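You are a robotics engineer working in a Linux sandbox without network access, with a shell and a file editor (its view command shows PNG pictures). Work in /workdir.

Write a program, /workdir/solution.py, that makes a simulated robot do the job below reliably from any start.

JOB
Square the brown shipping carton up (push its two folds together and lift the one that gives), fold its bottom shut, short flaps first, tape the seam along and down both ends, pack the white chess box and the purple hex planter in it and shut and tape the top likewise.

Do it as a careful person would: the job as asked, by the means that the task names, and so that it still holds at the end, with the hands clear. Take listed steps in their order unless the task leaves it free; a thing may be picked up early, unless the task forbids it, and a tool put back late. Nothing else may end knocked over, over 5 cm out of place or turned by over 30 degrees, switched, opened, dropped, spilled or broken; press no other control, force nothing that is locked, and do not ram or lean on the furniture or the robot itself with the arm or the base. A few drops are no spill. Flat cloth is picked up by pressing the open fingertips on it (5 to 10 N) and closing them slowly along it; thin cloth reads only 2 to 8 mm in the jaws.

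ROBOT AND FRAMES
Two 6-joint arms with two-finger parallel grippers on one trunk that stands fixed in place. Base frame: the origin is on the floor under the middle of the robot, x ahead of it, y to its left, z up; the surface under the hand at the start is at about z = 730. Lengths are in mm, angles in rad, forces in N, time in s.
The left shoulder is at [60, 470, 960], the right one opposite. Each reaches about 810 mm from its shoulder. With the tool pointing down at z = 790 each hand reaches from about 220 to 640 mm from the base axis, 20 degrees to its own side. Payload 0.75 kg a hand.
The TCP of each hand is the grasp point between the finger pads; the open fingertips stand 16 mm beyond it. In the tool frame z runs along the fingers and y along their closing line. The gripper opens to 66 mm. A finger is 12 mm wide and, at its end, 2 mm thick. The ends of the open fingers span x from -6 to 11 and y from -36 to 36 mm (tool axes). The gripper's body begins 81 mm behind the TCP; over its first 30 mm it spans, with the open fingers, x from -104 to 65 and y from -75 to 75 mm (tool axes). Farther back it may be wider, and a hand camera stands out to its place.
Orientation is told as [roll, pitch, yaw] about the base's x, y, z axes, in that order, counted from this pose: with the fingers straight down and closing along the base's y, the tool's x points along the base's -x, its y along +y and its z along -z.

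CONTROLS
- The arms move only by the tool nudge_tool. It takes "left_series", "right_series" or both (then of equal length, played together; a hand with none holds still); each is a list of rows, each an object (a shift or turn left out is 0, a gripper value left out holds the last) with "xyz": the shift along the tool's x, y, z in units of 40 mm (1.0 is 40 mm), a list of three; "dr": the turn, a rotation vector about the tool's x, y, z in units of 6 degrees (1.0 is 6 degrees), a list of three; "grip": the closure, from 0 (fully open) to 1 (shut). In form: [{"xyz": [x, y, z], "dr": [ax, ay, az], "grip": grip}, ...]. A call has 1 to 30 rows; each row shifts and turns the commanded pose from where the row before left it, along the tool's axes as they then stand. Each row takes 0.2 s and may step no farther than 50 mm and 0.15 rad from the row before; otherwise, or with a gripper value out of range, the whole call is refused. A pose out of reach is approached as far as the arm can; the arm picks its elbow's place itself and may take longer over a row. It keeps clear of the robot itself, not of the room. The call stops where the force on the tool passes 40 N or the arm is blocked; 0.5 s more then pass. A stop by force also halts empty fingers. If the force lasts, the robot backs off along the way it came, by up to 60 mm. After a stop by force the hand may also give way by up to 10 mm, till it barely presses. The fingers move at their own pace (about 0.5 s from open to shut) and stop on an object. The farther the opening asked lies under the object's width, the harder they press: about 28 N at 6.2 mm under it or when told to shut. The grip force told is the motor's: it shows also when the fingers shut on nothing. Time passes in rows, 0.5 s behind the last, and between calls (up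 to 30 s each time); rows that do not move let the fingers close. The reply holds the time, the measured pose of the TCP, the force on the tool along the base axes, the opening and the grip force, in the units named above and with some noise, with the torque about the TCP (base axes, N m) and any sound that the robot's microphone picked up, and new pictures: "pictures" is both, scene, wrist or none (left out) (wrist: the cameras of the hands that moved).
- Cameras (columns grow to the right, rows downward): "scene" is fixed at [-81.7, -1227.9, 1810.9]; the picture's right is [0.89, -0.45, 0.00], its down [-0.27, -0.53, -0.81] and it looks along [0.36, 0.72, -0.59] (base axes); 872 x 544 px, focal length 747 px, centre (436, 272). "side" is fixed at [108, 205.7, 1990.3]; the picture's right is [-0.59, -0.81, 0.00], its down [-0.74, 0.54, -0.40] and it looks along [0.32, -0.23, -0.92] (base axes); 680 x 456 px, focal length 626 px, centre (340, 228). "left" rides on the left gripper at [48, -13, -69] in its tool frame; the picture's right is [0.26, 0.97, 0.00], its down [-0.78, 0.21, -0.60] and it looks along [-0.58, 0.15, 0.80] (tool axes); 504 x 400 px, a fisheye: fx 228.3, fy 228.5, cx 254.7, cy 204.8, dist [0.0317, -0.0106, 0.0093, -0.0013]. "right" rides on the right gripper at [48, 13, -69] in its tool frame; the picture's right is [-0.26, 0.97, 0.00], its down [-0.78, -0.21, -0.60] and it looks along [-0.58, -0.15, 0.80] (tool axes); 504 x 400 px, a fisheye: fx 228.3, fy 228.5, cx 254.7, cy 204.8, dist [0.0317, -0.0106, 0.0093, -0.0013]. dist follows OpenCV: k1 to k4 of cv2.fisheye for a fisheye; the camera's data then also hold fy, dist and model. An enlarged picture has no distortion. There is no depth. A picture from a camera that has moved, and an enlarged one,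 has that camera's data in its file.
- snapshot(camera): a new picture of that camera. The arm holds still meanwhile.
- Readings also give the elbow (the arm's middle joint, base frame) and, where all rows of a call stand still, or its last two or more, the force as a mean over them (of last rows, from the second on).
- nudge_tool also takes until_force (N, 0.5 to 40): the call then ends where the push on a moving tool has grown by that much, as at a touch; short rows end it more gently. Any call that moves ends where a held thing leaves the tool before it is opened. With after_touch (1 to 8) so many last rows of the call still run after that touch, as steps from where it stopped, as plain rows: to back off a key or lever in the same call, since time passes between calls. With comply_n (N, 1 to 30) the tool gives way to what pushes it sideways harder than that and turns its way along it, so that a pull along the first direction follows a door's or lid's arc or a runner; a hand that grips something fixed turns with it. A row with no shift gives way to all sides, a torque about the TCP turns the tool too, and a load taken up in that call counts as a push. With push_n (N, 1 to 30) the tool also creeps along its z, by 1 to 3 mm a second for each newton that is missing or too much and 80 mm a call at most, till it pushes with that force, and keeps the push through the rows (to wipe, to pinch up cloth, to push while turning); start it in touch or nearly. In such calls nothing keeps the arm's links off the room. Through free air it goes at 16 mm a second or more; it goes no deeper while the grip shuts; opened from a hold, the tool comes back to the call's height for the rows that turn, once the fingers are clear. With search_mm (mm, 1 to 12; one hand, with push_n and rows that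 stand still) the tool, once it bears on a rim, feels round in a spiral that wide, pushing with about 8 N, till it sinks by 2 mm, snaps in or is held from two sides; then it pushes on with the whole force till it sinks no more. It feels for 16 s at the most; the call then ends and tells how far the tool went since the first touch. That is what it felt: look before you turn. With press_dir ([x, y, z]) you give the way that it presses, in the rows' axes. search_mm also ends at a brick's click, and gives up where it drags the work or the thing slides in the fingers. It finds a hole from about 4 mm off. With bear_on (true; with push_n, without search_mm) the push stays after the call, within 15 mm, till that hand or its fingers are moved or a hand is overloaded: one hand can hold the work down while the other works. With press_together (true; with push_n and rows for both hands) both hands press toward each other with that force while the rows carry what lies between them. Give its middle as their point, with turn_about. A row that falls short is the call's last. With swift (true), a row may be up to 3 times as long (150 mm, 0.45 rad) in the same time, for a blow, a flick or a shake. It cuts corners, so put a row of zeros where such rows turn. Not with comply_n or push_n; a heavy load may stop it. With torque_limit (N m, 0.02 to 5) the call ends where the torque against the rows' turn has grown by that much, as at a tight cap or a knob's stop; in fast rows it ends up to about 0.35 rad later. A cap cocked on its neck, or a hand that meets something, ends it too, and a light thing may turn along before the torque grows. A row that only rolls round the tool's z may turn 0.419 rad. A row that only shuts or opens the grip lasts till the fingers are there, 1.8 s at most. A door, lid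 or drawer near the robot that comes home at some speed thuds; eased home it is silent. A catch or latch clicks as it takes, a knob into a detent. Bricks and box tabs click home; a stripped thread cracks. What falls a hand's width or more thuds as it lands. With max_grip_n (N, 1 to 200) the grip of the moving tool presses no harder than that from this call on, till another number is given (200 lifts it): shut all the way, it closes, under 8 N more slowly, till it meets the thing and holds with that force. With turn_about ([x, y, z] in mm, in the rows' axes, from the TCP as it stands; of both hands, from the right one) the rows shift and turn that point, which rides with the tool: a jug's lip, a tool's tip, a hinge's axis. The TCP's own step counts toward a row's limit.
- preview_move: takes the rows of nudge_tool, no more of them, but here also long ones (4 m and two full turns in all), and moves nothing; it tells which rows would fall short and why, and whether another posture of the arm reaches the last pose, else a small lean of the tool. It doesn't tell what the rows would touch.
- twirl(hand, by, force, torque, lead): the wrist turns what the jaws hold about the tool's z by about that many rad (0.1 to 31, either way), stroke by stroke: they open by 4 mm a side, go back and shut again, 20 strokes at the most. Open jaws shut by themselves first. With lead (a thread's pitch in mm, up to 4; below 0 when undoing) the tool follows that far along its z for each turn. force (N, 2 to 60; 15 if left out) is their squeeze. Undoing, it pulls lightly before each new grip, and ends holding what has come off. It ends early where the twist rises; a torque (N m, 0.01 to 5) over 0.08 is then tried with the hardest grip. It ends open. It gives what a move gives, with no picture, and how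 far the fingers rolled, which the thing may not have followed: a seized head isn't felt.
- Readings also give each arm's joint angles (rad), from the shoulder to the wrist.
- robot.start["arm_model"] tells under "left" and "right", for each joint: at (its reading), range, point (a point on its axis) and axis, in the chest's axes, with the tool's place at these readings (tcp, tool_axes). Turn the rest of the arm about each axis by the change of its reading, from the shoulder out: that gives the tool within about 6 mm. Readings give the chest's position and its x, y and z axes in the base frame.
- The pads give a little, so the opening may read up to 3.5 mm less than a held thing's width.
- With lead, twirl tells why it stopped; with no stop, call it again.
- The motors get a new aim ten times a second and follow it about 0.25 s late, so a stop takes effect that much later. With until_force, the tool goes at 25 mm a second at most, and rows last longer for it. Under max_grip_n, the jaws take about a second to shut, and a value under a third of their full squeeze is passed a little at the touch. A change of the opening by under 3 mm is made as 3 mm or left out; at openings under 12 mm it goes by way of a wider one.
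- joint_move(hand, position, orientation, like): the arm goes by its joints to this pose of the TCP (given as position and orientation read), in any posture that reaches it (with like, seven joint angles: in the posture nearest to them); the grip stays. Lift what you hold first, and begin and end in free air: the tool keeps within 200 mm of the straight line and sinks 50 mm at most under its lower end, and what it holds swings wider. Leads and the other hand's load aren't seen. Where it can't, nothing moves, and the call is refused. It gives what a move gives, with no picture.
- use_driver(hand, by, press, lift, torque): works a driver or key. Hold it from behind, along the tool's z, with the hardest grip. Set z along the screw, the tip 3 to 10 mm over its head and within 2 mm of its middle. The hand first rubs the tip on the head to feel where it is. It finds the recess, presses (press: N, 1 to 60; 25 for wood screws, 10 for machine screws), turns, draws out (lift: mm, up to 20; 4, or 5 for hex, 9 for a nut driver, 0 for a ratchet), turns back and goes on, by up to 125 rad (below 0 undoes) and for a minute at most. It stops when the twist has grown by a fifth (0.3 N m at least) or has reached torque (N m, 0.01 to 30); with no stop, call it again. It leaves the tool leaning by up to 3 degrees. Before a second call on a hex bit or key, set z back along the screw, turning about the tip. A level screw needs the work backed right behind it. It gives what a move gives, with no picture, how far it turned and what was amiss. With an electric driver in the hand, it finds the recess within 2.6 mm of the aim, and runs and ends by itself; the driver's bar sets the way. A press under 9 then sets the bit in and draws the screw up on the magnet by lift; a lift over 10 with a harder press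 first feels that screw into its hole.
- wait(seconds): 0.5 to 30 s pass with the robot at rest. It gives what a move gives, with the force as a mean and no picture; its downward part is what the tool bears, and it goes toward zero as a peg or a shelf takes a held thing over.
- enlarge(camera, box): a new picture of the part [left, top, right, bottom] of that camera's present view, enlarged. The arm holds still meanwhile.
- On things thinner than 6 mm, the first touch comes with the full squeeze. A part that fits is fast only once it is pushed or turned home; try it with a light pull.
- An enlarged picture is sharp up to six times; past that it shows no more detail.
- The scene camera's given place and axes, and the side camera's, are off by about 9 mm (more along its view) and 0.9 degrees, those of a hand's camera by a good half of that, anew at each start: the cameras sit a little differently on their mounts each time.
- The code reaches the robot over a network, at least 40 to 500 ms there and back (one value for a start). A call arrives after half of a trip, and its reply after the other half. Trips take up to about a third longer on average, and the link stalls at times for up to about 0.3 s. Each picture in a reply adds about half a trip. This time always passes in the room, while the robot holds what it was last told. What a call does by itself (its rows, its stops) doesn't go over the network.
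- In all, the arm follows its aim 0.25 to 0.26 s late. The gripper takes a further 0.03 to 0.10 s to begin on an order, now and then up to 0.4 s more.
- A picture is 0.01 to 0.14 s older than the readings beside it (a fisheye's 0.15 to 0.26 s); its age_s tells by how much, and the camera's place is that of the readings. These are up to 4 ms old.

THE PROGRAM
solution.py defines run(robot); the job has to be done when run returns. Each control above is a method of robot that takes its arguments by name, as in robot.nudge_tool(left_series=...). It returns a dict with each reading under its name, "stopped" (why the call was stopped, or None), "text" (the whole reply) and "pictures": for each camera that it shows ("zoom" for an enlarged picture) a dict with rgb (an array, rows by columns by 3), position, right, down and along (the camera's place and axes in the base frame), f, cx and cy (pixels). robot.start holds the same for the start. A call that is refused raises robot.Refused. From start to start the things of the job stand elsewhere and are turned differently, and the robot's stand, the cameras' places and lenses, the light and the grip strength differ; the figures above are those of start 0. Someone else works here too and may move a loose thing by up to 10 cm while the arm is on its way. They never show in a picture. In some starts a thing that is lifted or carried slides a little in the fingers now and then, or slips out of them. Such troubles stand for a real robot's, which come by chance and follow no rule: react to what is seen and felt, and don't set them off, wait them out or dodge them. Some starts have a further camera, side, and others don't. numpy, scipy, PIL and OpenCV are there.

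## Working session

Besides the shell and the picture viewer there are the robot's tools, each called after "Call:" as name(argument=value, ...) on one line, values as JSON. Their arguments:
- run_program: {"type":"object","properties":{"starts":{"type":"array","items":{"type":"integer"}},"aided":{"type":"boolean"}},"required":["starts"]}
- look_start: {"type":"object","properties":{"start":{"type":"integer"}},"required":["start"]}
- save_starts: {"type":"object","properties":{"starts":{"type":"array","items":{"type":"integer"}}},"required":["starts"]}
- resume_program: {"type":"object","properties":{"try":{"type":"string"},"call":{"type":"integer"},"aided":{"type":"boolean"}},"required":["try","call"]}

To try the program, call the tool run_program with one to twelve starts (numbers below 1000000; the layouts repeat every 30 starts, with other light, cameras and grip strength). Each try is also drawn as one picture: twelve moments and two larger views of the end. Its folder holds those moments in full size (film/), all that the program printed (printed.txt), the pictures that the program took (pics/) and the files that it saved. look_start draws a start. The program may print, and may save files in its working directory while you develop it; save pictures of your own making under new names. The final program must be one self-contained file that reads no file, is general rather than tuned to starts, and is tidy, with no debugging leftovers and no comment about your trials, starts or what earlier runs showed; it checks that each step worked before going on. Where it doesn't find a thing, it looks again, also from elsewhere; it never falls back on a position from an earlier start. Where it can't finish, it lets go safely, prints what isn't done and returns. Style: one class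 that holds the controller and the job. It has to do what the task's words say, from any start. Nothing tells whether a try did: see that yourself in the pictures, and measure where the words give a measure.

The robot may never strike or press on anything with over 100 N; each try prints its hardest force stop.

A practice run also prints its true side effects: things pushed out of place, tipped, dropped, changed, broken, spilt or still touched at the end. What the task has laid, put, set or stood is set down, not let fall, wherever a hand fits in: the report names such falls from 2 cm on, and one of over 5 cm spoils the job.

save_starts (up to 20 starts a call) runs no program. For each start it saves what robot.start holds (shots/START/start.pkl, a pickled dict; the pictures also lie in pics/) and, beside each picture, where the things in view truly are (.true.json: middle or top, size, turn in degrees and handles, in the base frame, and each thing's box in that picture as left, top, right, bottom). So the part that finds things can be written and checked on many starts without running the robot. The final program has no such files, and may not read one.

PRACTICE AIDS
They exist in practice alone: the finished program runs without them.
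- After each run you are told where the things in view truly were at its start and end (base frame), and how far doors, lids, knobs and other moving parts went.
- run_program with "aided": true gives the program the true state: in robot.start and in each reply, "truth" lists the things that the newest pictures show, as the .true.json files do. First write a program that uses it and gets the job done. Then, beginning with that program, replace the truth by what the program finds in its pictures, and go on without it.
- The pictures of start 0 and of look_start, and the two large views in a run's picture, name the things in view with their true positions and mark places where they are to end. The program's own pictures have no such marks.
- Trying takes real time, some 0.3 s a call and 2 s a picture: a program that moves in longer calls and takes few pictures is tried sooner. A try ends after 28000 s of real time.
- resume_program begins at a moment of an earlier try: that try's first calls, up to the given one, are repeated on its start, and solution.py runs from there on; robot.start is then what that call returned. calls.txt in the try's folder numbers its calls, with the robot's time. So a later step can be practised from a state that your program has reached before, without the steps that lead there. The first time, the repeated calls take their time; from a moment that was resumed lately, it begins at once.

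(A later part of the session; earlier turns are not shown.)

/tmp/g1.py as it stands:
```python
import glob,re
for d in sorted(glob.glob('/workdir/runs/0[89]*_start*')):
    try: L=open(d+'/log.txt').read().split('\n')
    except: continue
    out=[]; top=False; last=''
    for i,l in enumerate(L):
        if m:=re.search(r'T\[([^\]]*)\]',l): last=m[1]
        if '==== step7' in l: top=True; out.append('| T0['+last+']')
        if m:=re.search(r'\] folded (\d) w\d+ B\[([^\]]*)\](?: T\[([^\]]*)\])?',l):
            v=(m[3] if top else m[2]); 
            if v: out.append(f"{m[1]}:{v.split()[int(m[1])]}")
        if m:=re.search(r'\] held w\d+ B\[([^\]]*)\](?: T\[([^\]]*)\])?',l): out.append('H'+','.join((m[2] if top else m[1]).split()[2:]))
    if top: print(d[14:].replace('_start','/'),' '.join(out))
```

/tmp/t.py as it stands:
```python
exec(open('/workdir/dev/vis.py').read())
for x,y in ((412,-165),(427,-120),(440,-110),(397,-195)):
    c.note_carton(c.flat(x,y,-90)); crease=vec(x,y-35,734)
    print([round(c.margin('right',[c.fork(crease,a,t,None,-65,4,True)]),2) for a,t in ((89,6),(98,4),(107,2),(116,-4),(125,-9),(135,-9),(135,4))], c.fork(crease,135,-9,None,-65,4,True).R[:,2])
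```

```bash
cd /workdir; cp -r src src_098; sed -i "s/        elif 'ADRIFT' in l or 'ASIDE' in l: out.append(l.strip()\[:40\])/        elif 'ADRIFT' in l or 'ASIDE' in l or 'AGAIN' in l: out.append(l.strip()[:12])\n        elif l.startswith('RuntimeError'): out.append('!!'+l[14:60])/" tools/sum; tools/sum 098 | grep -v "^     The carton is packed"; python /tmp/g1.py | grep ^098
```

```text
20: <0@47> <1@87> L2>33 p0.79/33 <2@120> <3@136> f0 f1 f2 f3 fo@191 heldB[93 94 89 90] gu@224 R3/4 R12/13 snap R3/5 tape1.0 <4@367> <5@404> ch@443 pl@478 <6@485> <7@508> f0 f1 f3 f2 fo@566 heldT[93 91 90 90] gu@603 R3/4 R12/14 snap R3/4 tape0.8 <8@750> end1147
31: <0@47> <1@94> L2>34 p0.73/34 <2@144> <3@160> f0 f1 f2 f3 fo@210 heldB[98 98 89 91] gu@246 R3/4 R12/13 snap R3/4 tape1.0 <4@387> <5@430> ch@465 pl@497 <6@504> <7@525> f0 f1 right hand out of reach, approached as far as the arm can: row 1 (row  f1 f3 f2 fo@604 heldT[100 96 91 89] gu@639 R3/4 R12/13 snap R3/4 tape0.8 <8@779> end1445
33: <0@47> <1@100> L2>33 p0.71/33 <2@139> <3@155> f0 f1 f2 f3 fo@205 heldB[92 93 89 90] gu@241 R3/6 R12/22 snap R3/4 tape1.0 <4@416> <5@457> ch@490 pl@521 <6@528> <7@549> f0 f1 f3 f2 fo@606 heldT[92 90 40 90] gu@643 R0/11 R0/11 R0/11 R0/11 R0/12 R0/12 R0/12 R0/12 tape-0.4 !!the carton isn't as expected end1397
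     Not done: shutting and taping its top (the carton isn't as expected).
35: <0@47> <1@96> L2>2 p0.65/33 <2@132> <3@148> f0 f1 f2 f3 fo@202 heldB[91 92 89 90] gu@240 R3/5 R12/13 snap R3/5 tape0.9 <4@396> <5@437> ch@467 pl@497 <6@504> <7@527> f0 f1 f3 f2 fo@578 heldT[91 91 90 90] gu@615 R3/5 R12/14 snap R3/4 tape0.8 <8@762> end1139
37: <0@47> <1@95> L2>2 p0.44/28 L2>34 p0.65/35 <2@167> <3@186> f0 f1 f2 f3 fo@238 heldB[91 93 89 90] gu@271 R3/5 R12/13 snap R3/5 tape1.0 <4@417> <5@456> ch@494 pl@531 <6@538> <7@559> f0 f1 f3 f2 fo@610 heldT[93 92 90 90] gu@646 R3/4 R12/13 snap R3/5 tape0.9 <8@794> end1302
38: <0@47> <1@108> L2>2 p0.44/27 L2>2 p0.43/26 L2>2 p0.45/27 L2>2 p0.44/27 L2>2 p0.45/26 L2>2 p0.41/27 L2>2 p0.46/27 L2>32 p0.68/32 <2@355> <3@372> f0 f1 f2 f3 fo@425 heldB[94 92 89 90] gu@460 R3/4 R12/14 snap R3/5 tape0.7 <4@607> <5@648> ch@678 pl@716 <6@723> <7@744> f0 f1 f3 f2 fo@800 heldT[93 92 90 90] gu@835 R3/4 R12/14 snap R3/5 tape0.6 <8@981> end1577
39: <0@47> <1@97> L2>33 p0.83/33 <2@139> <3@155> f0 f1 f2 f3 fo@204 heldB[92 91 89 90] gu@235 R3/4 R12/14 snap R3/5 tape0.9 <4@386> <5@425> ch@460 pl@490 <6@497> <7@518> f0 f1 f3 f2 fo@570 heldT[93 91 90 90] gu@604 R3/4 R12/14 snap R3/4 tape0.8 <8@746> end1158
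41: <0@47> <1@93> L2>34 p0.76/34 <2@126> <3@142> f0 f0 f1 f2 f3 fo@220 heldB[100 97 89 91] gu@257 R3/4 R12/14 snap R3/4 tape1.0 <4@402> <5@441> ch@480 pl@516 <6@523> <7@546> f0 f1 right hand out of reach, approached as far as the arm can: row 1 (row  f3 f0 f1 f3 f2 fo@655 heldT[100 94 91 90] gu@690 R3/5 R12/14 snap R3/14 tape1.0 <8@875> end1392
44: <0@47> <1@95> L2>33 p0.80/34 <2@128> <3@145> f0 f1 f2 f3 fo@194 heldB[93 93 89 90] gu@232 R3/5 snap R11/54 R12/25 snap R3/5 tape1.0 <4@616> <5@659> ASIDE chess  !!the right hand has no posture for the next mov end923
     Not done: packing it, turning it to the gun, shutting and taping its top (the right hand has no posture for the next move).
45: <0@47> <1@82> L2>34 p0.62/34 <2@121> <3@140> f0 f1 f2 f3 fo@196 heldB[94 94 89 90] gu@232 R3/4 R12/13 snap R3/5 tape0.9 <4@375> <5@414> ch@443 pl@472 <6@479> <7@502> f0 f1 f3 f2 fo@556 heldT[93 93 90 90] gu@592 R3/4 R12/14 snap STOP1244(the arm was blocked; t) R3/4 tape0.9 <8@733> end1312
47: <0@47> <1@94> L2>33 p0.77/33 <2@127> <3@143> f0 f1 f2 f3 fo@195 heldB[95 95 89 90] gu@233 R3/4 R12/14 snap R3/5 tape0.9 <4@380> <5@420> ch@455 pl@492 <6@499> <7@519> STOP792(the force on the tool ) f0 f0 f1 f3 f2 fo@586 heldT[94 94 90 90] gu@624 R4/4 R12/13 snap R3/5 tape0.8 <8@765> end1144
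53: <0@47> <1@88> L2>34 p0.67/34 <2@127> <3@143> f0 f1 f2 f3 fo@200 heldB[92 92 56 39] STOP349(the held thing left th) AGAIN aps !!the long flaps don't go down tape-0.0 f2 fo@276 heldB[92 93 89 90] gu@312 R3/4 R12/16 snap R3/4 tape0.8 <4@462> <5@502> ch@541 pl@575 <6@582> <7@602> f0 f1 f3 f2 fo@659 heldT[90 89 39 78] gu@694 STOP1057(the held thing left th) SLIP tape gun [ 505.97 -593.38  864.02] 1060.3 AGAIN s slip !!InterruptedError: the tape gun has slipped out of the right hand tape-0.0 fo@753 heldT[91 91 90 90] gu@788 R3/5 R12/17 snap R3/4 tape0.7 <8@947> end1421
098/20 0:172 1:172 2:85 3:86 H89,90 | T0[0 -0 1 -0] 0:172 1:172 3:86 2:81 H90,90
098/31 0:172 1:172 2:90 3:90 H89,91 | T0[0 -0 0 -0] 0:172 1:92 1:172 3:90 2:90 H91,89
098/33 0:172 1:172 2:86 3:90 H89,90 | T0[2 -0 0 -0] 0:172 1:162 3:90 2:81 H40,90
098/35 0:172 1:172 2:87 3:85 H89,90 | T0[0 -0 -0 -0] 0:172 1:172 3:90 2:84 H90,90
098/37 0:172 1:172 2:83 3:90 H89,90 | T0[0 -0 0 -0] 0:172 1:172 3:89 2:90 H90,90
098/38 0:172 1:172 2:87 3:90 H89,90 | T0[0 0 0 -0] 0:172 1:172 3:90 2:84 H90,90
098/39 0:172 1:172 2:90 3:90 H89,90 | T0[0 -0 0 -0] 0:172 1:172 3:90 2:90 H90,90
098/41 0:172 0:172 1:172 2:87 3:90 H89,91 | T0[0 -0 -0 -0] 0:172 1:91 3:1 0:172 1:172 3:90 2:91 H91,90
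098/45 0:172 1:172 2:85 3:90 H89,90 | T0[0 0 1 0] 0:172 1:172 3:90 2:90 H90,90
098/47 0:172 1:172 2:86 3:90 H89,90 | T0[0 -0 1 0] 0:97 0:172 1:172 3:90 2:90 H90,90
098/53 0:172 1:172 2:84 3:81 H56,39 2:90 H89,90 | T0[0 -0 1 0] 0:168 1:172 3:90 2:81 H39,78 H90,90
```

```bash
cd /workdir && ls && wc -l src/*.py && cat tools/s tools/sum && cat tests/all.py tests/t.py tests/drop.py
```

```text
dev
pics
runs
shots
solution.py
src
src_087
src_088
src_090
src_092
src_096
src_098
start0
tests
tools
view
   120 src/00_head.py
   340 src/10_arm.py
   230 src/20_see.py
   176 src/25_shapes.py
    97 src/30_survey.py
   150 src/40_carry.py
   214 src/50_flat.py
   159 src/60_flaps.py
   369 src/70_tape.py
    55 src/80_flip.py
   106 src/85_pack.py
    36 src/90_job.py
     3 src/99_tail.py
  2055 total
#!/bin/bash
# one start's log, without routine lines: s RUN START [from-regex] [n]
cd /workdir; tools/lg ${1}_start$2/ 2>&1 | awk -v m="${3:-.}" '$0~m{on=1} on' | sed 's/ u([-0-9,]*) v([-0-9,]*)//; s/ B\[[-0?]* [-0?]* [-0?]* [-0?]*\]//; s/ T\[[-0-2?]* [-0-2?]* [-0-2?]* [-0-2?]*\]//; s/([-0-2]*,[-0-2]*,[-0-2]*,[-0-2]*)//g; s/ ax-*[0-9]*//' | cut -c1-170 | head -${4:-1000}
#!/usr/bin/env python3
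"""one compact paragraph per start of a run"""
import sys,glob,re,os
for d in sorted(glob.glob(f'/workdir/runs/{sys.argv[1]}_start*'),key=lambda d:int(d.split('start')[-1])):
    if len(sys.argv)>2 and d.split('start')[-1] not in sys.argv[2:]: continue
    out=[]; R=None
    L=open(d+'/log.txt').read().split('\n') if os.path.exists(d+'/log.txt') else []
    for i,l in enumerate(L):
        m=re.search(r' R(\d+)\??$',l)
        if m and not l.startswith('touch'): R=(R[0]+1,m[1]) if R else (1,m[1]); continue
        if R and (l.startswith('touch') or '====' in l or ' tape [' in l): out.append(f'R{R[1]}/{R[0]}'); R=None
        if m:=re.search(r'\[(\d+) t=(\d+).*==== (\w+)',l): out.append(f"<{m[3].replace('step','')}@{m[1]}>" if m[3].startswith('step') else f'{m[3][:2]}@{m[1]}')
        elif m:=re.search(r'lifted (-?[\d.]+) w(-?\d+)',l): out.append('L'+m[1]+'>'+m[2])
        elif m:=re.search(r'parted +carton ([\d.]+)/.*? w(-?\d+)',l): out.append('p'+m[1]+'/'+m[2])
        elif 'ADRIFT' in l or 'ASIDE' in l or 'AGAIN' in l: out.append(l.strip()[:12])
        elif l.startswith('RuntimeError'): out.append('!!'+l[14:60])
        elif m:=re.search(r'\] held .*?([BT]\[[^\]]*\]) (T\[[^\]]*\])',l): out.append('held'+(m[1] if not any('held' in o and 'B' in o for o in out) or '<5' not in ' '.join(out) else m[2]))
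        elif m:=re.search(r'\] folded (\d)',l): out.append('f'+m[1])
        elif m:=re.search(r'STOP t=(\d+).*?\): (.{22})',l): out.append(f'STOP{m[1]}({m[2]})')
        elif 'STOP' in l or 'SLIP' in l or 'reach' in l or 'fell short' in l: out.append(l.strip()[:70])
        elif 'heard' in l and 'snap' not in l: out.append(l.strip()[7:50])
        elif 'snap' in l: out.append('snap')
        elif 'locate' in l and 'False' in l: out.append('no-'+l.split()[1])
        elif ' tape [' in l: out.append('tape%.1f'%min(map(float,re.findall(r'-?\d+\.?\d*',l))))
        elif re.search(r'Error|Refused',l): out.append('!!'+l[:140])
        elif m:=re.search(r't=(\d+).*\] end',l): out.append('end'+m[1])
    print(d.split('start')[-1]+':',' '.join(out))
    p=d+'/printed.txt'
    if os.path.exists(p): print('    ',open(p).read().strip()[-200:].replace('\n',' | '))
def test(c):
    c.run()
def test(c):
    c.restore('096_start39','step7')
    c.make_way(); c.probe('way'); c.seal(); c.mark('done')

def gunst(c,tag):
    t=c.truth['blue tape gun']; log(f"[{c.n} t={c.reading['clock']:.0f}] ## {tag} gun{I(A(t['centre']))} yaw{t['yaw']:.0f} tilt{t.get('tilt',0):.0f}")
def gprobe(c,tag,hand='right'): c.call('snapshot',camera='scene'); gunst(c,tag+f" w{c.width('right'):.0f}")
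turn0=turn; FLIP=[0]
def turn(axis,deg): return turn0(axis,-deg if FLIP[0] and deg==45 and sys._getframe(1).f_code.co_name=='fetch_gun' else deg)
def test(c):
    for step in (c.take_stock,c.lay_out,c.square,c.stand_up,c.fold_flaps): step()
    c.mark('folded'); c.park('left')
    Dev.probe=gprobe; gunst(c,'first')
    for k in range(4):
        FLIP[0]=0
        with suppress(Slipped):
            c.take_gun()
            w=c.station(-125,-45,0,50); _,along,across=c.rim(); lean=(35,10,25,35)[k]
            w=Way(w.p+Z*10-across*(120,150,180,200)[k],turn(along,lean)@w.R)
            if k==3: w=Way(vec(520,-450,960),turn(Y,30)@turn(X,-100)@c.gun.R)
            if c.margin('right',[w])<.05: w=Way(vec(480,-420,1000),turn(Z,45)@turn(Y,88)@c.gun.R)
            c.travel('right',w,25)
            c.move(right=c.goal['right']._replace(grip=0)); c.move(right=c.shifted('right',-w.R[:,2]*25)); c.move(right=c.goal['right']._replace(grip=1))
        c.probe('dropped'); c.mark('drop'); FLIP[0]=k<3
        c.restore_gun(); c.probe('restored')
        c.see_standing()
```

```bash
cd /workdir && cat src/70_tape.py
```

```text
    # ------------------------------------------------------------------ the tape

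    END = LENGTH / 2 + PLY
    # The stretches of the tape: the roller's station for each piece that sticks, its last, the gun's pitch, and its force.
    STRETCHES = ((-END - vec(48, 33, 16), -END - 15, -55, 2.6), ((17.5 * np.arange(12) - 102).clip(-98), 95, 10, 6.5),
                 (END + vec(10, 30, 47), END + 52, 62, 2.6))
    # For each pass over a stretch: how far ahead of its stations and how far beside the seam the roller aims.
    PASSES = ((0, 0), (-3, 0), (2, 7), (0, -7))

    OPEN = vec(490, -570, TABLE)
    NOSE, STOP = vec(112, -26.4, 0), 55  # the gun swivels in the fingers till its handle meets the hand, at this tilt

    def rearing(self, place, grip, angles):
        """The hand's poses while it holds the gun's handle up by these angles and the nose stays where it lies."""
        way, nose = self.holding(place, grip), place.p + place.R @ self.NOSE
        return [Way(nose + turn(place.R[:, 1], angle) @ (way.p - nose), way.R) for angle in angles]

    def gun_grips(self):
        return [(3 * abs(skew) + 1.5 * (40 - tilt), Way(vec(-78, -26.4, 27), turn(Z, skew) @ turn(Y, -tilt) @ DOWN @ turn(Z, 180)))
                for skew in range(-12, 13, 2) for tilt in range(8, 41, 4)]

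    def lifting(self, place, grip):
        """The hand's poses from the gun lying in a place to its nose hanging clear of the table."""
        ways = self.rearing(place, grip, np.linspace(0, self.STOP + 4 - np.degrees(np.arcsin(grip.R[0, 2])), 4))
        return ways + [Way(ways[-1].p + Z * 60, ways[-1].R)]

    def take_gun(self):
        """Lifts the gun in a light grip, so that its handle swivels up against the hand, and then holds it fast."""
        for _ in range(4):
            self.find("tape gun", "right")
            grip, (*rising, above) = self.take("tape gun", "right", self.gun_grips(),
                                               lambda place, grip: [(0, self.lifting(place, grip))])
            self.gun_home = self.gun_home or self.places["tape gun"]
            self.in_hand(grip)
            self.move(right=rising, step=8)
            self.grip("right", 1)
            self.move(right=above, step=15)
            self.see_gun()
            if self.gun_sits():
                return
            self.put_gun()
        raise Unfinished("the tape gun doesn't sit in the hand")

    def gun_sits(self):
        return self.gun.p[2] < 35 and 38 < self.swivel < self.STOP + 4

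    def put_gun(self):
        """Lays the gun down, nose first, where it was found."""
        plans = [(cost, self.lifting(self.gun_home, grip)[::-1]) for cost, grip in self.gun_grips()]
        above, *sinking, down = self.choose("right", plans, ("tape gun", "table", "back of the table"))
        self.travel("right", above, 25)
        self.move(right=[*sinking, Way(down.p - Z * 3, down.R)], step=8)
        self.note("tape gun", *self.gun_home[:2])
        self.let_go("right")

    def right_gun(self):
        """Lets an overturned gun hang from its handle's end, and lays it down on its plate near its place."""
        end = vec(-168, -26.4, 28)
        grips = [(abs(tilt) + 3 * abs(skew) + side / 6, Way(end, turn(Z, skew) @ turn(Y, tilt) @ turn(Z, side)))
                 for side in (0, 180) for skew in range(-12, 13, 4) for tilt in range(-30, 41, 10)]

        def hoisting(place, grip):
            way = self.holding(place, grip)
            inward = (self.SHOULDER["right"] + X * 380 - way.p) * LEVEL
            for share in (0.3, 0.6, 0.9):
                yield 20 * share, [Way(way.p + Z * 170, way.R), Way(way.p + Z * 330 + inward * share, way.R)]

        grip, ways = self.take("tape gun", "right", grips, hoisting)
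        self.move(right=ways, step=15)
        self.probe("hanging")
        spot, side, plans = vec(540, self.gun_home.p[1] - 20, TABLE), turn(Z, 180 * (grip.R[1, 1] < 0)), []
        for yaw, tilt in product(range(-40, 11, 10), range(30, 81, 10)):
            arc = [way.p for way in self.rearing(Way(spot, turn(Z, yaw)), Way(end, DOWN), range(75, -1, -15))]
            plans.append((abs(tilt - 50) + abs(yaw + 10),
                          [Way(p, turn(Z, yaw) @ turn(Y, -lean) @ DOWN @ side)
                           for p, lean in zip([arc[0] + Z * 65] * 2 + arc, (tilt - 30, *np.linspace(tilt, 15, 7)))]))
        first, *ways = self.choose("right", plans)
        self.move(right=first, by_joints=True, step=20)
        self.probe("over")
        self.move(right=ways, step=12)
        self.probe("laid")
        self.note("tape gun", spot, turn(Z, heading(ways[-1].R[:, 2])))
        self.let_go("right")

    def fetch_gun(self):
        """Carries the fallen gun into the open, its nose away from the robot; one on its edge is tipped toward its plate."""
        R = self.places["tape gun"].R
        nose, on_edge = unit(R[:, 0] * LEVEL), abs(R[2, 2]) < 0.5
        point, line, width = ((vec(-92, -26.4, 28), R[:, 1], None) if not on_edge else
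                              (vec(-168, -26.4, 28), R[:, 2], 28) if R[2, 0] < -0.4 else (Z * 27 + R[2] * 38, R[:, 2], 52))
        grips = [(abs(tilt - 20) + 3 * abs(skew) + 4 * abs(lean),
                  Way(point, R.T @ turn(Z, skew) @ turn(nose, lean) @ frame(nose * sin(tilt) - Z * cos(tilt), side * line)))
                 for side in (1, -1) for tilt in range(-40, 41, 10)
                 for skew, lean in ((0, 0), (-6, 0), (6, 0), (0, -12), (0, 12), (0, -24), (0, 24))]
        tipped = turn(np.cross(R[:, 2], Z), 45) @ R if on_edge else R
        ends = {yaw: self.lying("tape gun", self.OPEN + toward(yaw) * 35, turn(Z, yaw - heading(nose)) @ tipped)
                for yaw in range(-180, 180, 30)}

        def carrying(place, grip):
            inward = X * min(600 - self.holding(place, grip).p[0], 0)
            for yaw, end in ends.items():
                yield abs(yaw) / 2, [self.holding(Way(at.p + by, at.R), grip)
                                     for at, by in ((place, Z * 150 + inward), (end, Z * 150), (end, 0))]

        grip, (lifted, above, down) = self.take("tape gun", "right", grips, carrying, width)
        self.grip("right", 1)
        self.move(right=lifted, step=12)
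        self.probe("hanging")
        self.travel("right", above, 25)
        self.move(right=down, step=10)
        self.probe("laid")
        self.note("tape gun", *self.lying("tape gun", self.OPEN, down.R @ grip.R.T)[:2])
        self.let_go("right")

    def restore_gun(self):
        """Sees that the gun lies in its place, and brings it back there if it has slipped out of the hand."""
        handy = True
        for _ in range(12):
            try:
                self.find("tape gun", "right")
                p, R = self.places["tape gun"][:2]
                if norm(p - self.gun_home.p) < 30 and norm(twist(R.T @ self.gun_home.R)) < 0.3:
                    self.gun_fallen = False
                    return
                crowded = self.corners("tape gun", p, R)[:, 0].min() < 270 or norm((p - self.carton.p)[:2]) < 330
                if crowded or abs(R[2, 2]) < 0.5 or not handy:
                    handy = True
                    self.fetch_gun()
                elif R[2, 2] < 0:
                    self.right_gun()
                else:
                    self.take_gun()
                    self.put_gun()
            except (Unfinished, Slipped) as trouble:
                handy = isinstance(trouble, Slipped)
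                self.put_back("right")
        raise Unfinished("the tape gun can't be laid back")

    def in_hand(self, grip, free=True):
        """Notes how the gun lies in the right hand; while it hangs free, the hand's tilt is to follow its swivel."""
        self.gun = grip
        self.bear("tape gun", "right", grip)
        self.point["right"], self.load["right"] = (self.ROLLER - grip.p) @ grip.R, ((Z * 29 - grip.p) @ grip.R, 1)
        if free:
            self.swivel = np.degrees(np.arctan2(grip.R[0, 2], -grip.R[2, 2]))

    def see_gun(self, free=True):
        turns = ((0, 0), (-12, 0), (12, 0), (0, 7), (0, -7))[:5 if free else 1]
        self.in_hand(self.see_held("tape gun", "right", self.look("right"), self.gun, (6, 1.5, 4, 4, 10, 5), turns)
                     or self.gun, free)

    def track_carton(self):
        """Follows the carton, which sways sideways on its flaps, by the camera of the hand that holds it."""
        found = self.fit_carton([self.look("left")], self.carton, place=(2.5, 15, 1.5, 0.8), reaches=(40, 32, 24, 16, 10, 6, 4))
        self.note_carton(found.carton if found.share > 0.55 and found.count > 25 else self.carton)

    def on_seam(self, s):
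        """The point of the seam that lies s from its middle, and the way outward; past the ends, s runs down the walls."""
        middle, along, _ = self.rim()
        down = max(abs(s) - self.END, 0)
        return middle + along * np.clip(s, -self.END, self.END) + Z * (self.PLY - down), along * np.sign(s) if down else Z

    def station(self, s, pitch, force=0, gap=0, aside=0):
        """The right hand's pose with the roller on the seam; pitch is how far the gun's nose points back along it."""
        (point, out), (_, along, across) = self.on_seam(s), self.rim()
        for reachable in np.minimum(pitch, (62, 58, 54, 50)):
            nose, back = -Z * cos(reachable) - along * sin(reachable), Z * sin(reachable) - along * cos(reachable)
            R = frame(across * cos(self.swivel) + nose * sin(self.swivel), -back)
            way = Way(point + across * aside + out * (self.ROLLER_RADIUS + gap) - R @ self.point["right"], R, None, -out * force)
            if self.margin("right", [way]) > 0.1:
                break
        return way

    def hover(self, *stations):
        """Takes the roller through stations (s, pitch, gap) that lie off the card."""
        self.trim["right"] = np.zeros(3)
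        self.move(right=[self.station(s, pitch, 0, gap) for s, pitch, gap in stations], step=12)

    def touch_down(self, s, pitch, force, aside):
        """Presses the roller on a station; gives the force that is felt just before the touch."""
        self.see_gun()
        self.track_carton()
        self.move(right=self.station(s, pitch, 0, 20, aside), step=12)
        self.settle("right")
        self.move(right=self.station(s, pitch, 0, 12, aside), step=5)
        self.settle("right", axes=self.rim()[2][None])
        self.sounds, idle = [], self.felt("right")
        self.move(right=self.station(s, pitch, 0, -4, aside), step=5)
        self.trim["right"] += self.rim()[2] * force * (abs(s) < self.END)
        self.roller("touch")
        self.roll(s, pitch, force, aside, idle)
        if norm(np.cross(self.lag("right"), self.on_seam(s)[1])) > 4:
            self.roll(s, pitch, force, aside, idle)
        self.sounds = ["rip"][:self.rips()]
        return idle

    def roll(self, s, pitch, force, aside, idle):
        """Rolls on to a station, and corrects track and force from there on; tells whether the roller is on the card."""
        way = self.station(s, pitch, force, -4, aside)
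        if not self.move(right=way, step=5):
            return False
        self.see_gun(free=False)
        inward, lag = unit(way.push), self.lag("right")
        amend = lag - inward * (lag @ inward)
        if abs(s) > self.END:
            slopes = self.leverage("right", self.true_angles("right"), self.point["right"]) @ inward
            amend += inward * 700 * (self.STIFFNESS @ slopes ** 2) * (force - (self.felt("right") - idle) @ inward)
        self.trim["right"] = np.clip(self.trim["right"] + 0.6 * amend, -25, 25)
        self.roller(f"{s:.0f}")
        return lag @ inward > -10 and norm(lag) < 20

    def rips(self):
        """How often tape has been heard coming off the roll: once for each short stretch that sticks."""
        return sum(sound.count("rip") for sound in self.sounds)

    def hold_flaps(self, force):
        """Presses both long flaps level, with one finger on each; the fingers close as the flaps' edges near each other."""
        middle, along, across = self.rim()
        edges = -sum(hinge[1] * self.FLAP * sin(angle)
                     for hinge, angle in zip(self.hinges(self.carton)[2:], self.carton.flaps[self.upper_end(), 2:])) / 2
        path = ((78, 0, 0), (62, 0, 0), (40, 0.03, 0.3), (32, 0.27, 0.5), (22, 0.44, 0.7), (11, 0.54, 0.85), (3, 0.56, 1))
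        above, near, *pressing = self.choose("left", [
            (0, [self.at_tip(middle + along * 50 + edges * (1 - share) + Z * height, R, closure, -Z * force * share)
                 for height, closure, share in path])
            for R in (frame(-along * sin(37) - Z * cos(37), side * across) for side in (1, -1)) if R[2, 0] < 0])
        self.travel("left", above)
        self.move(left=near, step=15)
        self.settle("left", 1.5)
        self.move(left=pressing, step=6)
        self.probe("held")
        self.beside = False
        self.note_carton(self.folded([2, 3], 88))
        self.see_standing("right")
        if self.lag("left")[2] < -8 or self.carton.flaps[self.upper_end(), 2:].min() < 80:
            raise Unfinished("the long flaps don't go down")

    def hold_side(self, force):
        """Presses on the carton beside the seam, out of the gun's way, and a little inward lest it sway out."""
        if not self.beside:
            middle, along, across = self.rim()
            spot, ahead = middle + along * 65 + across * 55 + Z * self.PLY, -0.46 * along - 0.89 * across
            above, near, touching = self.choose("left", [
                (0, [self.at_tip(spot + Z * height, frame(ahead * sin(58) - Z * cos(58), side * np.cross(Z, ahead)), 1, 0 * Z)
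                     for height in (60, 18, -1)]) for side in (1, -1)])
            self.move(left=[self.shifted("left", by) for by in (Z * 10, Z * 50 + along * 50)], step=15)
            self.travel("left", above)
            self.move(left=near, step=15)
            self.settle("left")
            self.move(left=touching, step=8)
            self.beside = True
        way = self.goal["left"]
        more = force - (0 if way.push is None else norm(way.push))
        self.move(left=Way(way.p - self.rim()[2] * 0.8 * more, way.R, 1, -Z * force), step=8)
        self.track_carton()

    def cut(self, s):
        """Tips the gun's blade into the tape till that snaps."""
        for pitch in (50, 42, 36, 30, 24):
            if not any("snap" in sound for sound in self.sounds):
                self.move(right=self.station(s, pitch, 2.5), step=8)
        self.hover((s, 35, 25))

    def lay(self, stations, limit, pitch, force):
        """Rolls over a stretch, pressing harder and creeping on where no tape is heard; the left hand makes way in time."""
        for ahead, aside in self.PASSES:
            self.hover((stations[0] + ahead, pitch, 22))
            idle = self.touch_down(stations[0] + ahead, pitch, force, aside)
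            for count, s in enumerate(stations + ahead, 1):
                if s > -5 and not self.beside:
                    self.hold_side(8)
                for harder, creep in ((1, 0), (1, 3), (1.2, 5), (1.4, 7), (1.6, 8)):
                    rolling = self.roll(min(s + creep, limit), pitch, force * harder, aside, idle)
                    if self.rips() >= count or not rolling:
                        break
                    if creep == 3:
                        self.track_carton()
                if not rolling or self.rips() < count - 1:
                    break
            if self.rips() >= len(stations):
                return self.cut(s) if s > self.END else self.hover((s, pitch, 22))
            self.hover((s, pitch, 22))

    def run_tape(self):
        """Tapes up one end, along the seam and down the other end."""
        first, seam, last = self.STRETCHES
        _, along, across = self.rim()
        near = [(pitch, self.station(-125, pitch, 0, gap)) for pitch, gap in ((-45, 70), (-45, 50), (-30, 60), (-20, 60))]
        self.travel("right", self.choose("right", [
            (pitch - lean, [Way(way.p + Z * 10 - across * 3.4 * lean, turn(along, lean) @ way.R)])
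            for pitch, way in near for lean in (35, 25, 15, 0)])[0], 25)
        self.see_gun()
        if not self.gun_sits():
            return
        self.hover((-125, -45, 45))
        self.lay(*first)
        self.hover((-109, -45, 22), (-108, -25, 22))
        self.lay(*seam)
        if self.beside:
            self.hold_side(11)
            self.hover((90, 10, 22), (108, 40, 22), (109, 50, 22))
            self.lay(*last)
            self.hover((109, 35, 40), (100, 25, 70))

    def tape(self):
        """Takes the gun, does as much of the taping as can be done, and lays the gun back."""
        self.take_gun()
        self.mark("gun")
        try:
            self.run_tape()
        except Unfinished:
            log("TAPE", traceback.format_exc()[-90:])
            with suppress(Unfinished):
                self.move(right=self.shifted("right", -self.goal["right"].R[:, 2] * 40), step=12)
        self.put_gun()

    def is_taped(self):
        """Whether the hands' cameras see the tape's colour, against the card beside it, all along the seam and its ends."""
        middle, along, across = self.rim()
        views = []
        for hand, end in zip(HANDS, (along, -along)):
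            views += [self.peek(hand, middle + end * 70 - Z * 15, Z + end * lean, 240) for lean in (0.3, 1.2)]
            self.park(hand)
        self.note_carton(self.fit_carton(views, self.carton, reaches=(36, 24, 16, 10, 6, 4, 3)).carton)
        shown = []
        for s in (*(-self.END - vec(45, 29, 13)), *(17.5 * np.arange(12) - 96.25), *(self.END + vec(13, 29, 45))):
            point, out = self.on_seam(s)
            points, best = point + across * vec(-8, 0, 8, -48, 48)[:, None], -1.0
            for view in views:
                pixels, weights = self.sighting(view, points)
                if weights.all() and unit(self.camera(view.hand, view.q)[0] - point) @ out > 0.3:
                    orange = self.pick(view.colour, pixels) @ vec(1, 0, -1)
                    best = max(best, orange[:3].mean() - orange[3:].max())
            shown.append(best)
        log("   tape", np.round(shown, 1))
        return min(shown) > 0.15

    def shut_and_tape(self, force):
        self.fold_flaps()
        self.place_carton(5.5, 30)
        self.fold_flaps()
        self.mark("folded")
        self.park("right")
        self.see_standing("left")
        try:
            self.hold_flaps(force)
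            self.tape()
        finally:
            self.move(left=[self.shifted("left", Z * z) for z in (10, 80)], step=20)

    def seal(self):
        """Shuts and tapes the end of the carton that is up."""
        for force in (17, 20, 22, 22, 22, 24, 24):
            try:
                self.shut_and_tape(force)
            except (Unfinished, Slipped):
                log("AGAIN", traceback.format_exc()[-100:])
                self.put_back("right")
            taped = self.is_taped()
            if taped:
                self.note_carton(self.folded([0, 1, 2, 3], 90))
            else:
                self.see_standing("right", [2, 3, 2])
            if self.gun_home:
                self.restore_gun()
            if taped:
                return
            self.see_standing()
        raise Unfinished("the tape doesn't hold the flaps shut")
```

```bash
cd /workdir && cat src/60_flaps.py src/90_job.py
```

```text
    # ------------------------------------------------------------------ the flaps

    def upper_end(self):
        return int(self.carton.R[2, 1] > 0)

    def rim(self):
        """The middle of the standing carton's rim, and the ways along its seam (to the left) and across it."""
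        along = self.carton.R[:, 0] * np.sign(self.carton.R[:, 0] @ toward(125))
        return self.carton.p + Z * 50.5, along, np.cross(along, Z)

    def folded(self, walls, angle):
        """The carton with the upper flaps on these walls at an angle."""
        flaps = self.carton.flaps.copy()
        flaps[self.upper_end(), walls] = angle
        return self.carton._replace(flaps=flaps)

    def see_standing(self, hand="right", walls=()):
        """Updates the standing carton's place and squareness, and measures how far the flaps on these walls are folded."""
        near = unit((self.SHOULDER[hand] - self.carton.p) * LEVEL)
        shapes = [self.folded([2, 3], angles) for angles in product((3, 42), repeat=2)] + [self.folded(range(4), 0)]
        views = self.see_carton(hand, [Z + 0.7 * turn(Z, bearing) @ near for bearing in (-40, 50)], 290, shapes, 2)
        for wall in walls:
            guesses = [self.folded(wall, angle) for angle in (5, 25, 45, 65, 88)]
            doubt = 0.01 + 8 * (guesses[0].flaps != guesses[1].flaps)
            found = [self.fit_carton(views, guess, flaps=doubt, reaches=(10, 6, 4, 3)) for guess in guesses]
            log("   flap", wall, [(round(f.carton.flaps[self.upper_end(), wall]), int(f.score)) for f in found])
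            self.note_carton(max(found, key=lambda found: found.score).carton)
        return views

    def fold(self, wall, path):
        """Runs a finger's back over a flap's edge and follows it inward.

        The path gives that finger's tip: how far inward of and above the crease, its tilt, the grip's closure,
        and the force with which it presses down so that the carton doesn't slide.
        """
        middle, out, _, half = self.hinges(self.carton)[wall]
        crease = middle + Z * half - out * self.PLY / 2

        def way(inward, height, tilt, grip, press, side, skew):
            ahead = turn(Z, skew) @ out
            along, across = ahead * sin(tilt) - Z * cos(tilt), -ahead * cos(tilt) - Z * sin(tilt)
            return self.at_tip(crease - out * inward + Z * height - across * 33 * (1 - grip), frame(along, side * across),
                               grip, -Z * press)

        lean = self.FLAP * sin(min(self.carton.flaps[self.upper_end(), wall], 70))
        path = list(dropwhile(lambda step: step[0] < lean - 46, path))
        path.insert(0, (path[0][0] - 3, path[0][1] + 9, path[0][2], 0, 0))
        skews = (0,) if wall < 2 else range(-45, 46, 15)
        ways = self.choose("right", [(abs(skew) / 3, [way(*step, side, skew) for step in path])
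                                     for side in (1, -1) for skew in skews])
        self.travel("right", ways[0]._replace(p=ways[0].p + Z * 25))
        self.move(right=ways[0], step=15)
        self.settle("right")
        self.move(right=ways[1:], step=10)
        self.probe(f"folded {wall}")

    def fold_short_flap(self, wall):
        """Folds a short flap in and pinches it against its wall, so that it springs back no farther than level."""
        self.fold(wall, [(-39, 60, 45, 0, 9), (-28, 55, 45, 0, 8), (-8, 47, 45, 0, 4),
                         (16, 38, 45, 0, 3), (36, 22, 38, 0, 2), (45, 5, 22, 0, 2), (40, -10, 8, 0, 2), (32, -22, 0, 0, 2),
                         (20, -22, 0, 0.45, 0), (8, -22, 0, 0.75, 0), (5, -22, 0, 1, 0)])
        self.grip("right", 0.5)
        self.move(right=self.shifted("right", Z * 125))
        self.note_carton(self.folded(wall, 88))

    def fold_long_flap(self, wall):
        self.fold(wall, [(-39, 60, 46, 0, 15), (-28, 55, 46, 0, 14), (-8, 47, 46, 0, 8),
                         (14, 38, 45, 0, 6), (30, 24, 33, 0, 6), (42, 11, 19, 0, 7), (46, 1, 7, 0, 8)])
        inward = -self.hinges(self.carton)[wall][1]
        self.move(right=[self.shifted("right", by) for by in (Z * 28 - inward * 4, Z * 75 - inward * 18)], step=20)
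        self.note_carton(self.folded(wall, 43))

    def pinches(self, wall):
        """The ways to pinch a flap that stands up: their cost, the right hand's pose above the flap, and that on it."""
        end = self.upper_end()
        flap, angle = self.panels(self.carton)[3 * wall + 1 + end], max(self.carton.flaps[end, wall], 0)
        along, reach, face = flap.R.T
        for side, tilt, shift in product((1, -1), range(-30, 31, 15), (0, -0.55, 0.55)):
            p = flap.p + reach * (0.8 * angle - 12) + along * shift * flap.body.half[0]
            R = turn(face, tilt) @ frame(-reach, side * face)
            yield (abs(tilt) + 70 * abs(shift) + 2 * angle - flap.body.half[0] / 2.5,
                   Way(p + reach * 90, R, 0.3 + angle / 150), Way(p, R))

    def lead_flap(self, plans):
        """Pinches a flap, leads it through the best of the (cost, poses) plans and lets it go; gives the first and last pose."""
        above, pinch, *ways = self.choose("right", plans)
        self.travel("right", above)
        self.settle("right")
        self.move(right=pinch, step=15)
        self.grip("right", 1)
        self.probe("pinched")
        self.move(right=ways, step=10)
        self.probe("led")
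        self.grip("right", above.grip)
        self.move(right=self.shifted("right", ways[-1].R @ pinch.R.T @ (above.p - pinch.p)))
        return pinch, ways[-1]

    def bend_out(self, wall):
        """Bends a long flap that leans inward so far out that it springs back upright; pressing down keeps the carton from tipping."""
        middle, out, _, half = self.hinges(self.carton)[wall]
        crease, lean = middle + Z * half, max(self.carton.flaps[self.upper_end(), wall], 3)
        far = 2 * lean + 20
        steps = [(turn(np.cross(Z, out), by), -(Z * 9 + out * 1.5) * firm)
                 for by, firm in ((0, 1), (far / 2, 1), (far, 1), (far - 1, 1), (far / 2 + 3, 1), (lean + 3, 0))]
        self.lead_flap([(cost, [above, pinch, *(Way(crease + M @ (pinch.p - crease), M @ pinch.R, None, push) for M, push in steps)])
                        for cost, above, pinch in self.pinches(wall)])
        self.note_carton(self.folded(wall, 0))

    def make_way(self, most=4):
        """Sees that neither long flap leans in by more than this, where it would stop the short ones."""
        doubt = 0.01 + 5 * np.isinf(self.folded([2, 3], np.inf).flaps)
        for most in (most, 4.5, 4.5):
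            self.note_carton(self.fit_carton(self.see_standing(), self.carton, flaps=doubt, reaches=(10, 6, 4, 3)).carton)
            leaning = [wall for wall in (2, 3) if self.carton.flaps[self.upper_end(), wall] > most]
            if not leaning:
                return
            for wall in leaning:
                self.bend_out(wall)

    def place_carton(self, askew=4, astray=14):
        """Drags the carton by a flap that stands up to where the gun reaches all of its seam."""
        for _ in range(7):
            start, flaps = self.carton.p, self.carton.flaps[self.upper_end()]
            by, off = wrap(self.WORK_HEADING - heading(self.carton.R[:, 0]), 180), (self.WORK_PLACE - start) * LEVEL
            if flaps.min() > 55 or abs(by) < askew and norm(off) < astray:
                return
            askew, astray, plans = 4, 14, []
            pinches = [pinch for wall in np.flatnonzero(flaps <= 55) for pinch in self.pinches(wall)]
            for (cost, above, pinch), part, turned in product(pinches, (1, 0.5), {by, wrap(by + 180) if abs(by) > 60 else by}):
                *drag, last = [Way(start + off * share + turn(Z, turned * share) @ (pinch.p - start) + Z * 3,
                                   turn(Z, turned * share) @ pinch.R) for share in np.linspace(0, part, 7)]
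                plans.append((cost + abs(turned) / 10 + 300 * (1 - part), [above, pinch, *drag, last, Way(last.p - Z * 3, last.R)]))
            pinch, last = self.lead_flap(plans)
            M = last.R @ pinch.R.T
            self.note_carton(self.carton._replace(p=last.p + M @ (start - pinch.p), R=M @ self.carton.R))
            self.see_standing("right", [wall for wall in (2, 3) if flaps[wall] > 12])
        raise Unfinished("the carton can't be brought to its place")

    def fold_flaps(self):
        """Folds the short flaps level, then the long ones as far as they stay."""
        _, along, across = self.rim()
        outward, tries = [hinge[1] for hinge in self.hinges(self.carton)], np.zeros(4)
        order = sorted((0, 1), key=lambda wall: -outward[wall] @ along) + sorted((2, 3), key=lambda wall: outward[wall] @ across)
        while tries.max() < 6:
            enough = vec(78, 78, 36, 36) - 3 * (tries - 1).clip(0, 2)
            wall = next((wall for wall in order if self.carton.flaps[self.upper_end(), wall] < enough[wall]), None)
            if wall is None:
                return
            tries[wall] += 1
            self.place_carton(8, 36)
            (self.fold_short_flap if wall < 2 else self.fold_long_flap)(wall)
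            self.see_standing("right", [wall])
            flaps = self.carton.flaps[self.upper_end()]
            if wall < 2 and flaps[wall] < 20:  # it has struck a long flap
                self.make_way(-1)
            elif wall > 1:  # a long flap presses the short ones level, unless it strikes their edges
                self.note_carton(self.folded([0, 1], 88 if flaps[2:].max() > 20 else 70))
        raise Unfinished("a flap doesn't stay folded")

    # ------------------------------------------------------------------ the job

    def lay_out(self):
        self.clear_table()
        self.travel("left", Way(vec(400, 150, 920), DOWN))
        self.see_flat()
        self.arrange_flat()

    def withdraw(self):
        """Sets down what the hands still hold, and takes them away from the work."""
        for hand in ("right", "left"):
            with suppress(Unfinished, Slipped, self.robot.Refused):
                self.put_back(hand)
                self.let_go(hand)
            with suppress(Unfinished, Slipped, self.robot.Refused):
                self.park(hand)

    def run(self):
        steps = (("finding the things", self.take_stock), ("laying the flat out", self.lay_out),
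                 ("squaring the carton", self.square), ("standing it up", self.stand_up),
                 ("shutting and taping its bottom", self.seal), ("turning it over", self.flip),
                 ("packing it", self.pack_things), ("turning it to the gun", self.present_top),
                 ("shutting and taping its top", self.seal))
        for index, (name, step) in enumerate(steps):
            if index < self.first: continue
            try:
                step()
            except (Unfinished, Slipped, self.robot.Refused) as trouble:
                log(traceback.format_exc()[-500:], getattr(self, "lastfit", ""))
                print(f"Not done: {', '.join(name for name, _ in steps[index:])} ({trouble}).")
                return self.withdraw()
            self.mark(f"step{index}")
        for hand in HANDS:
            self.park(hand)
        print("The carton is packed, shut and taped.")
```

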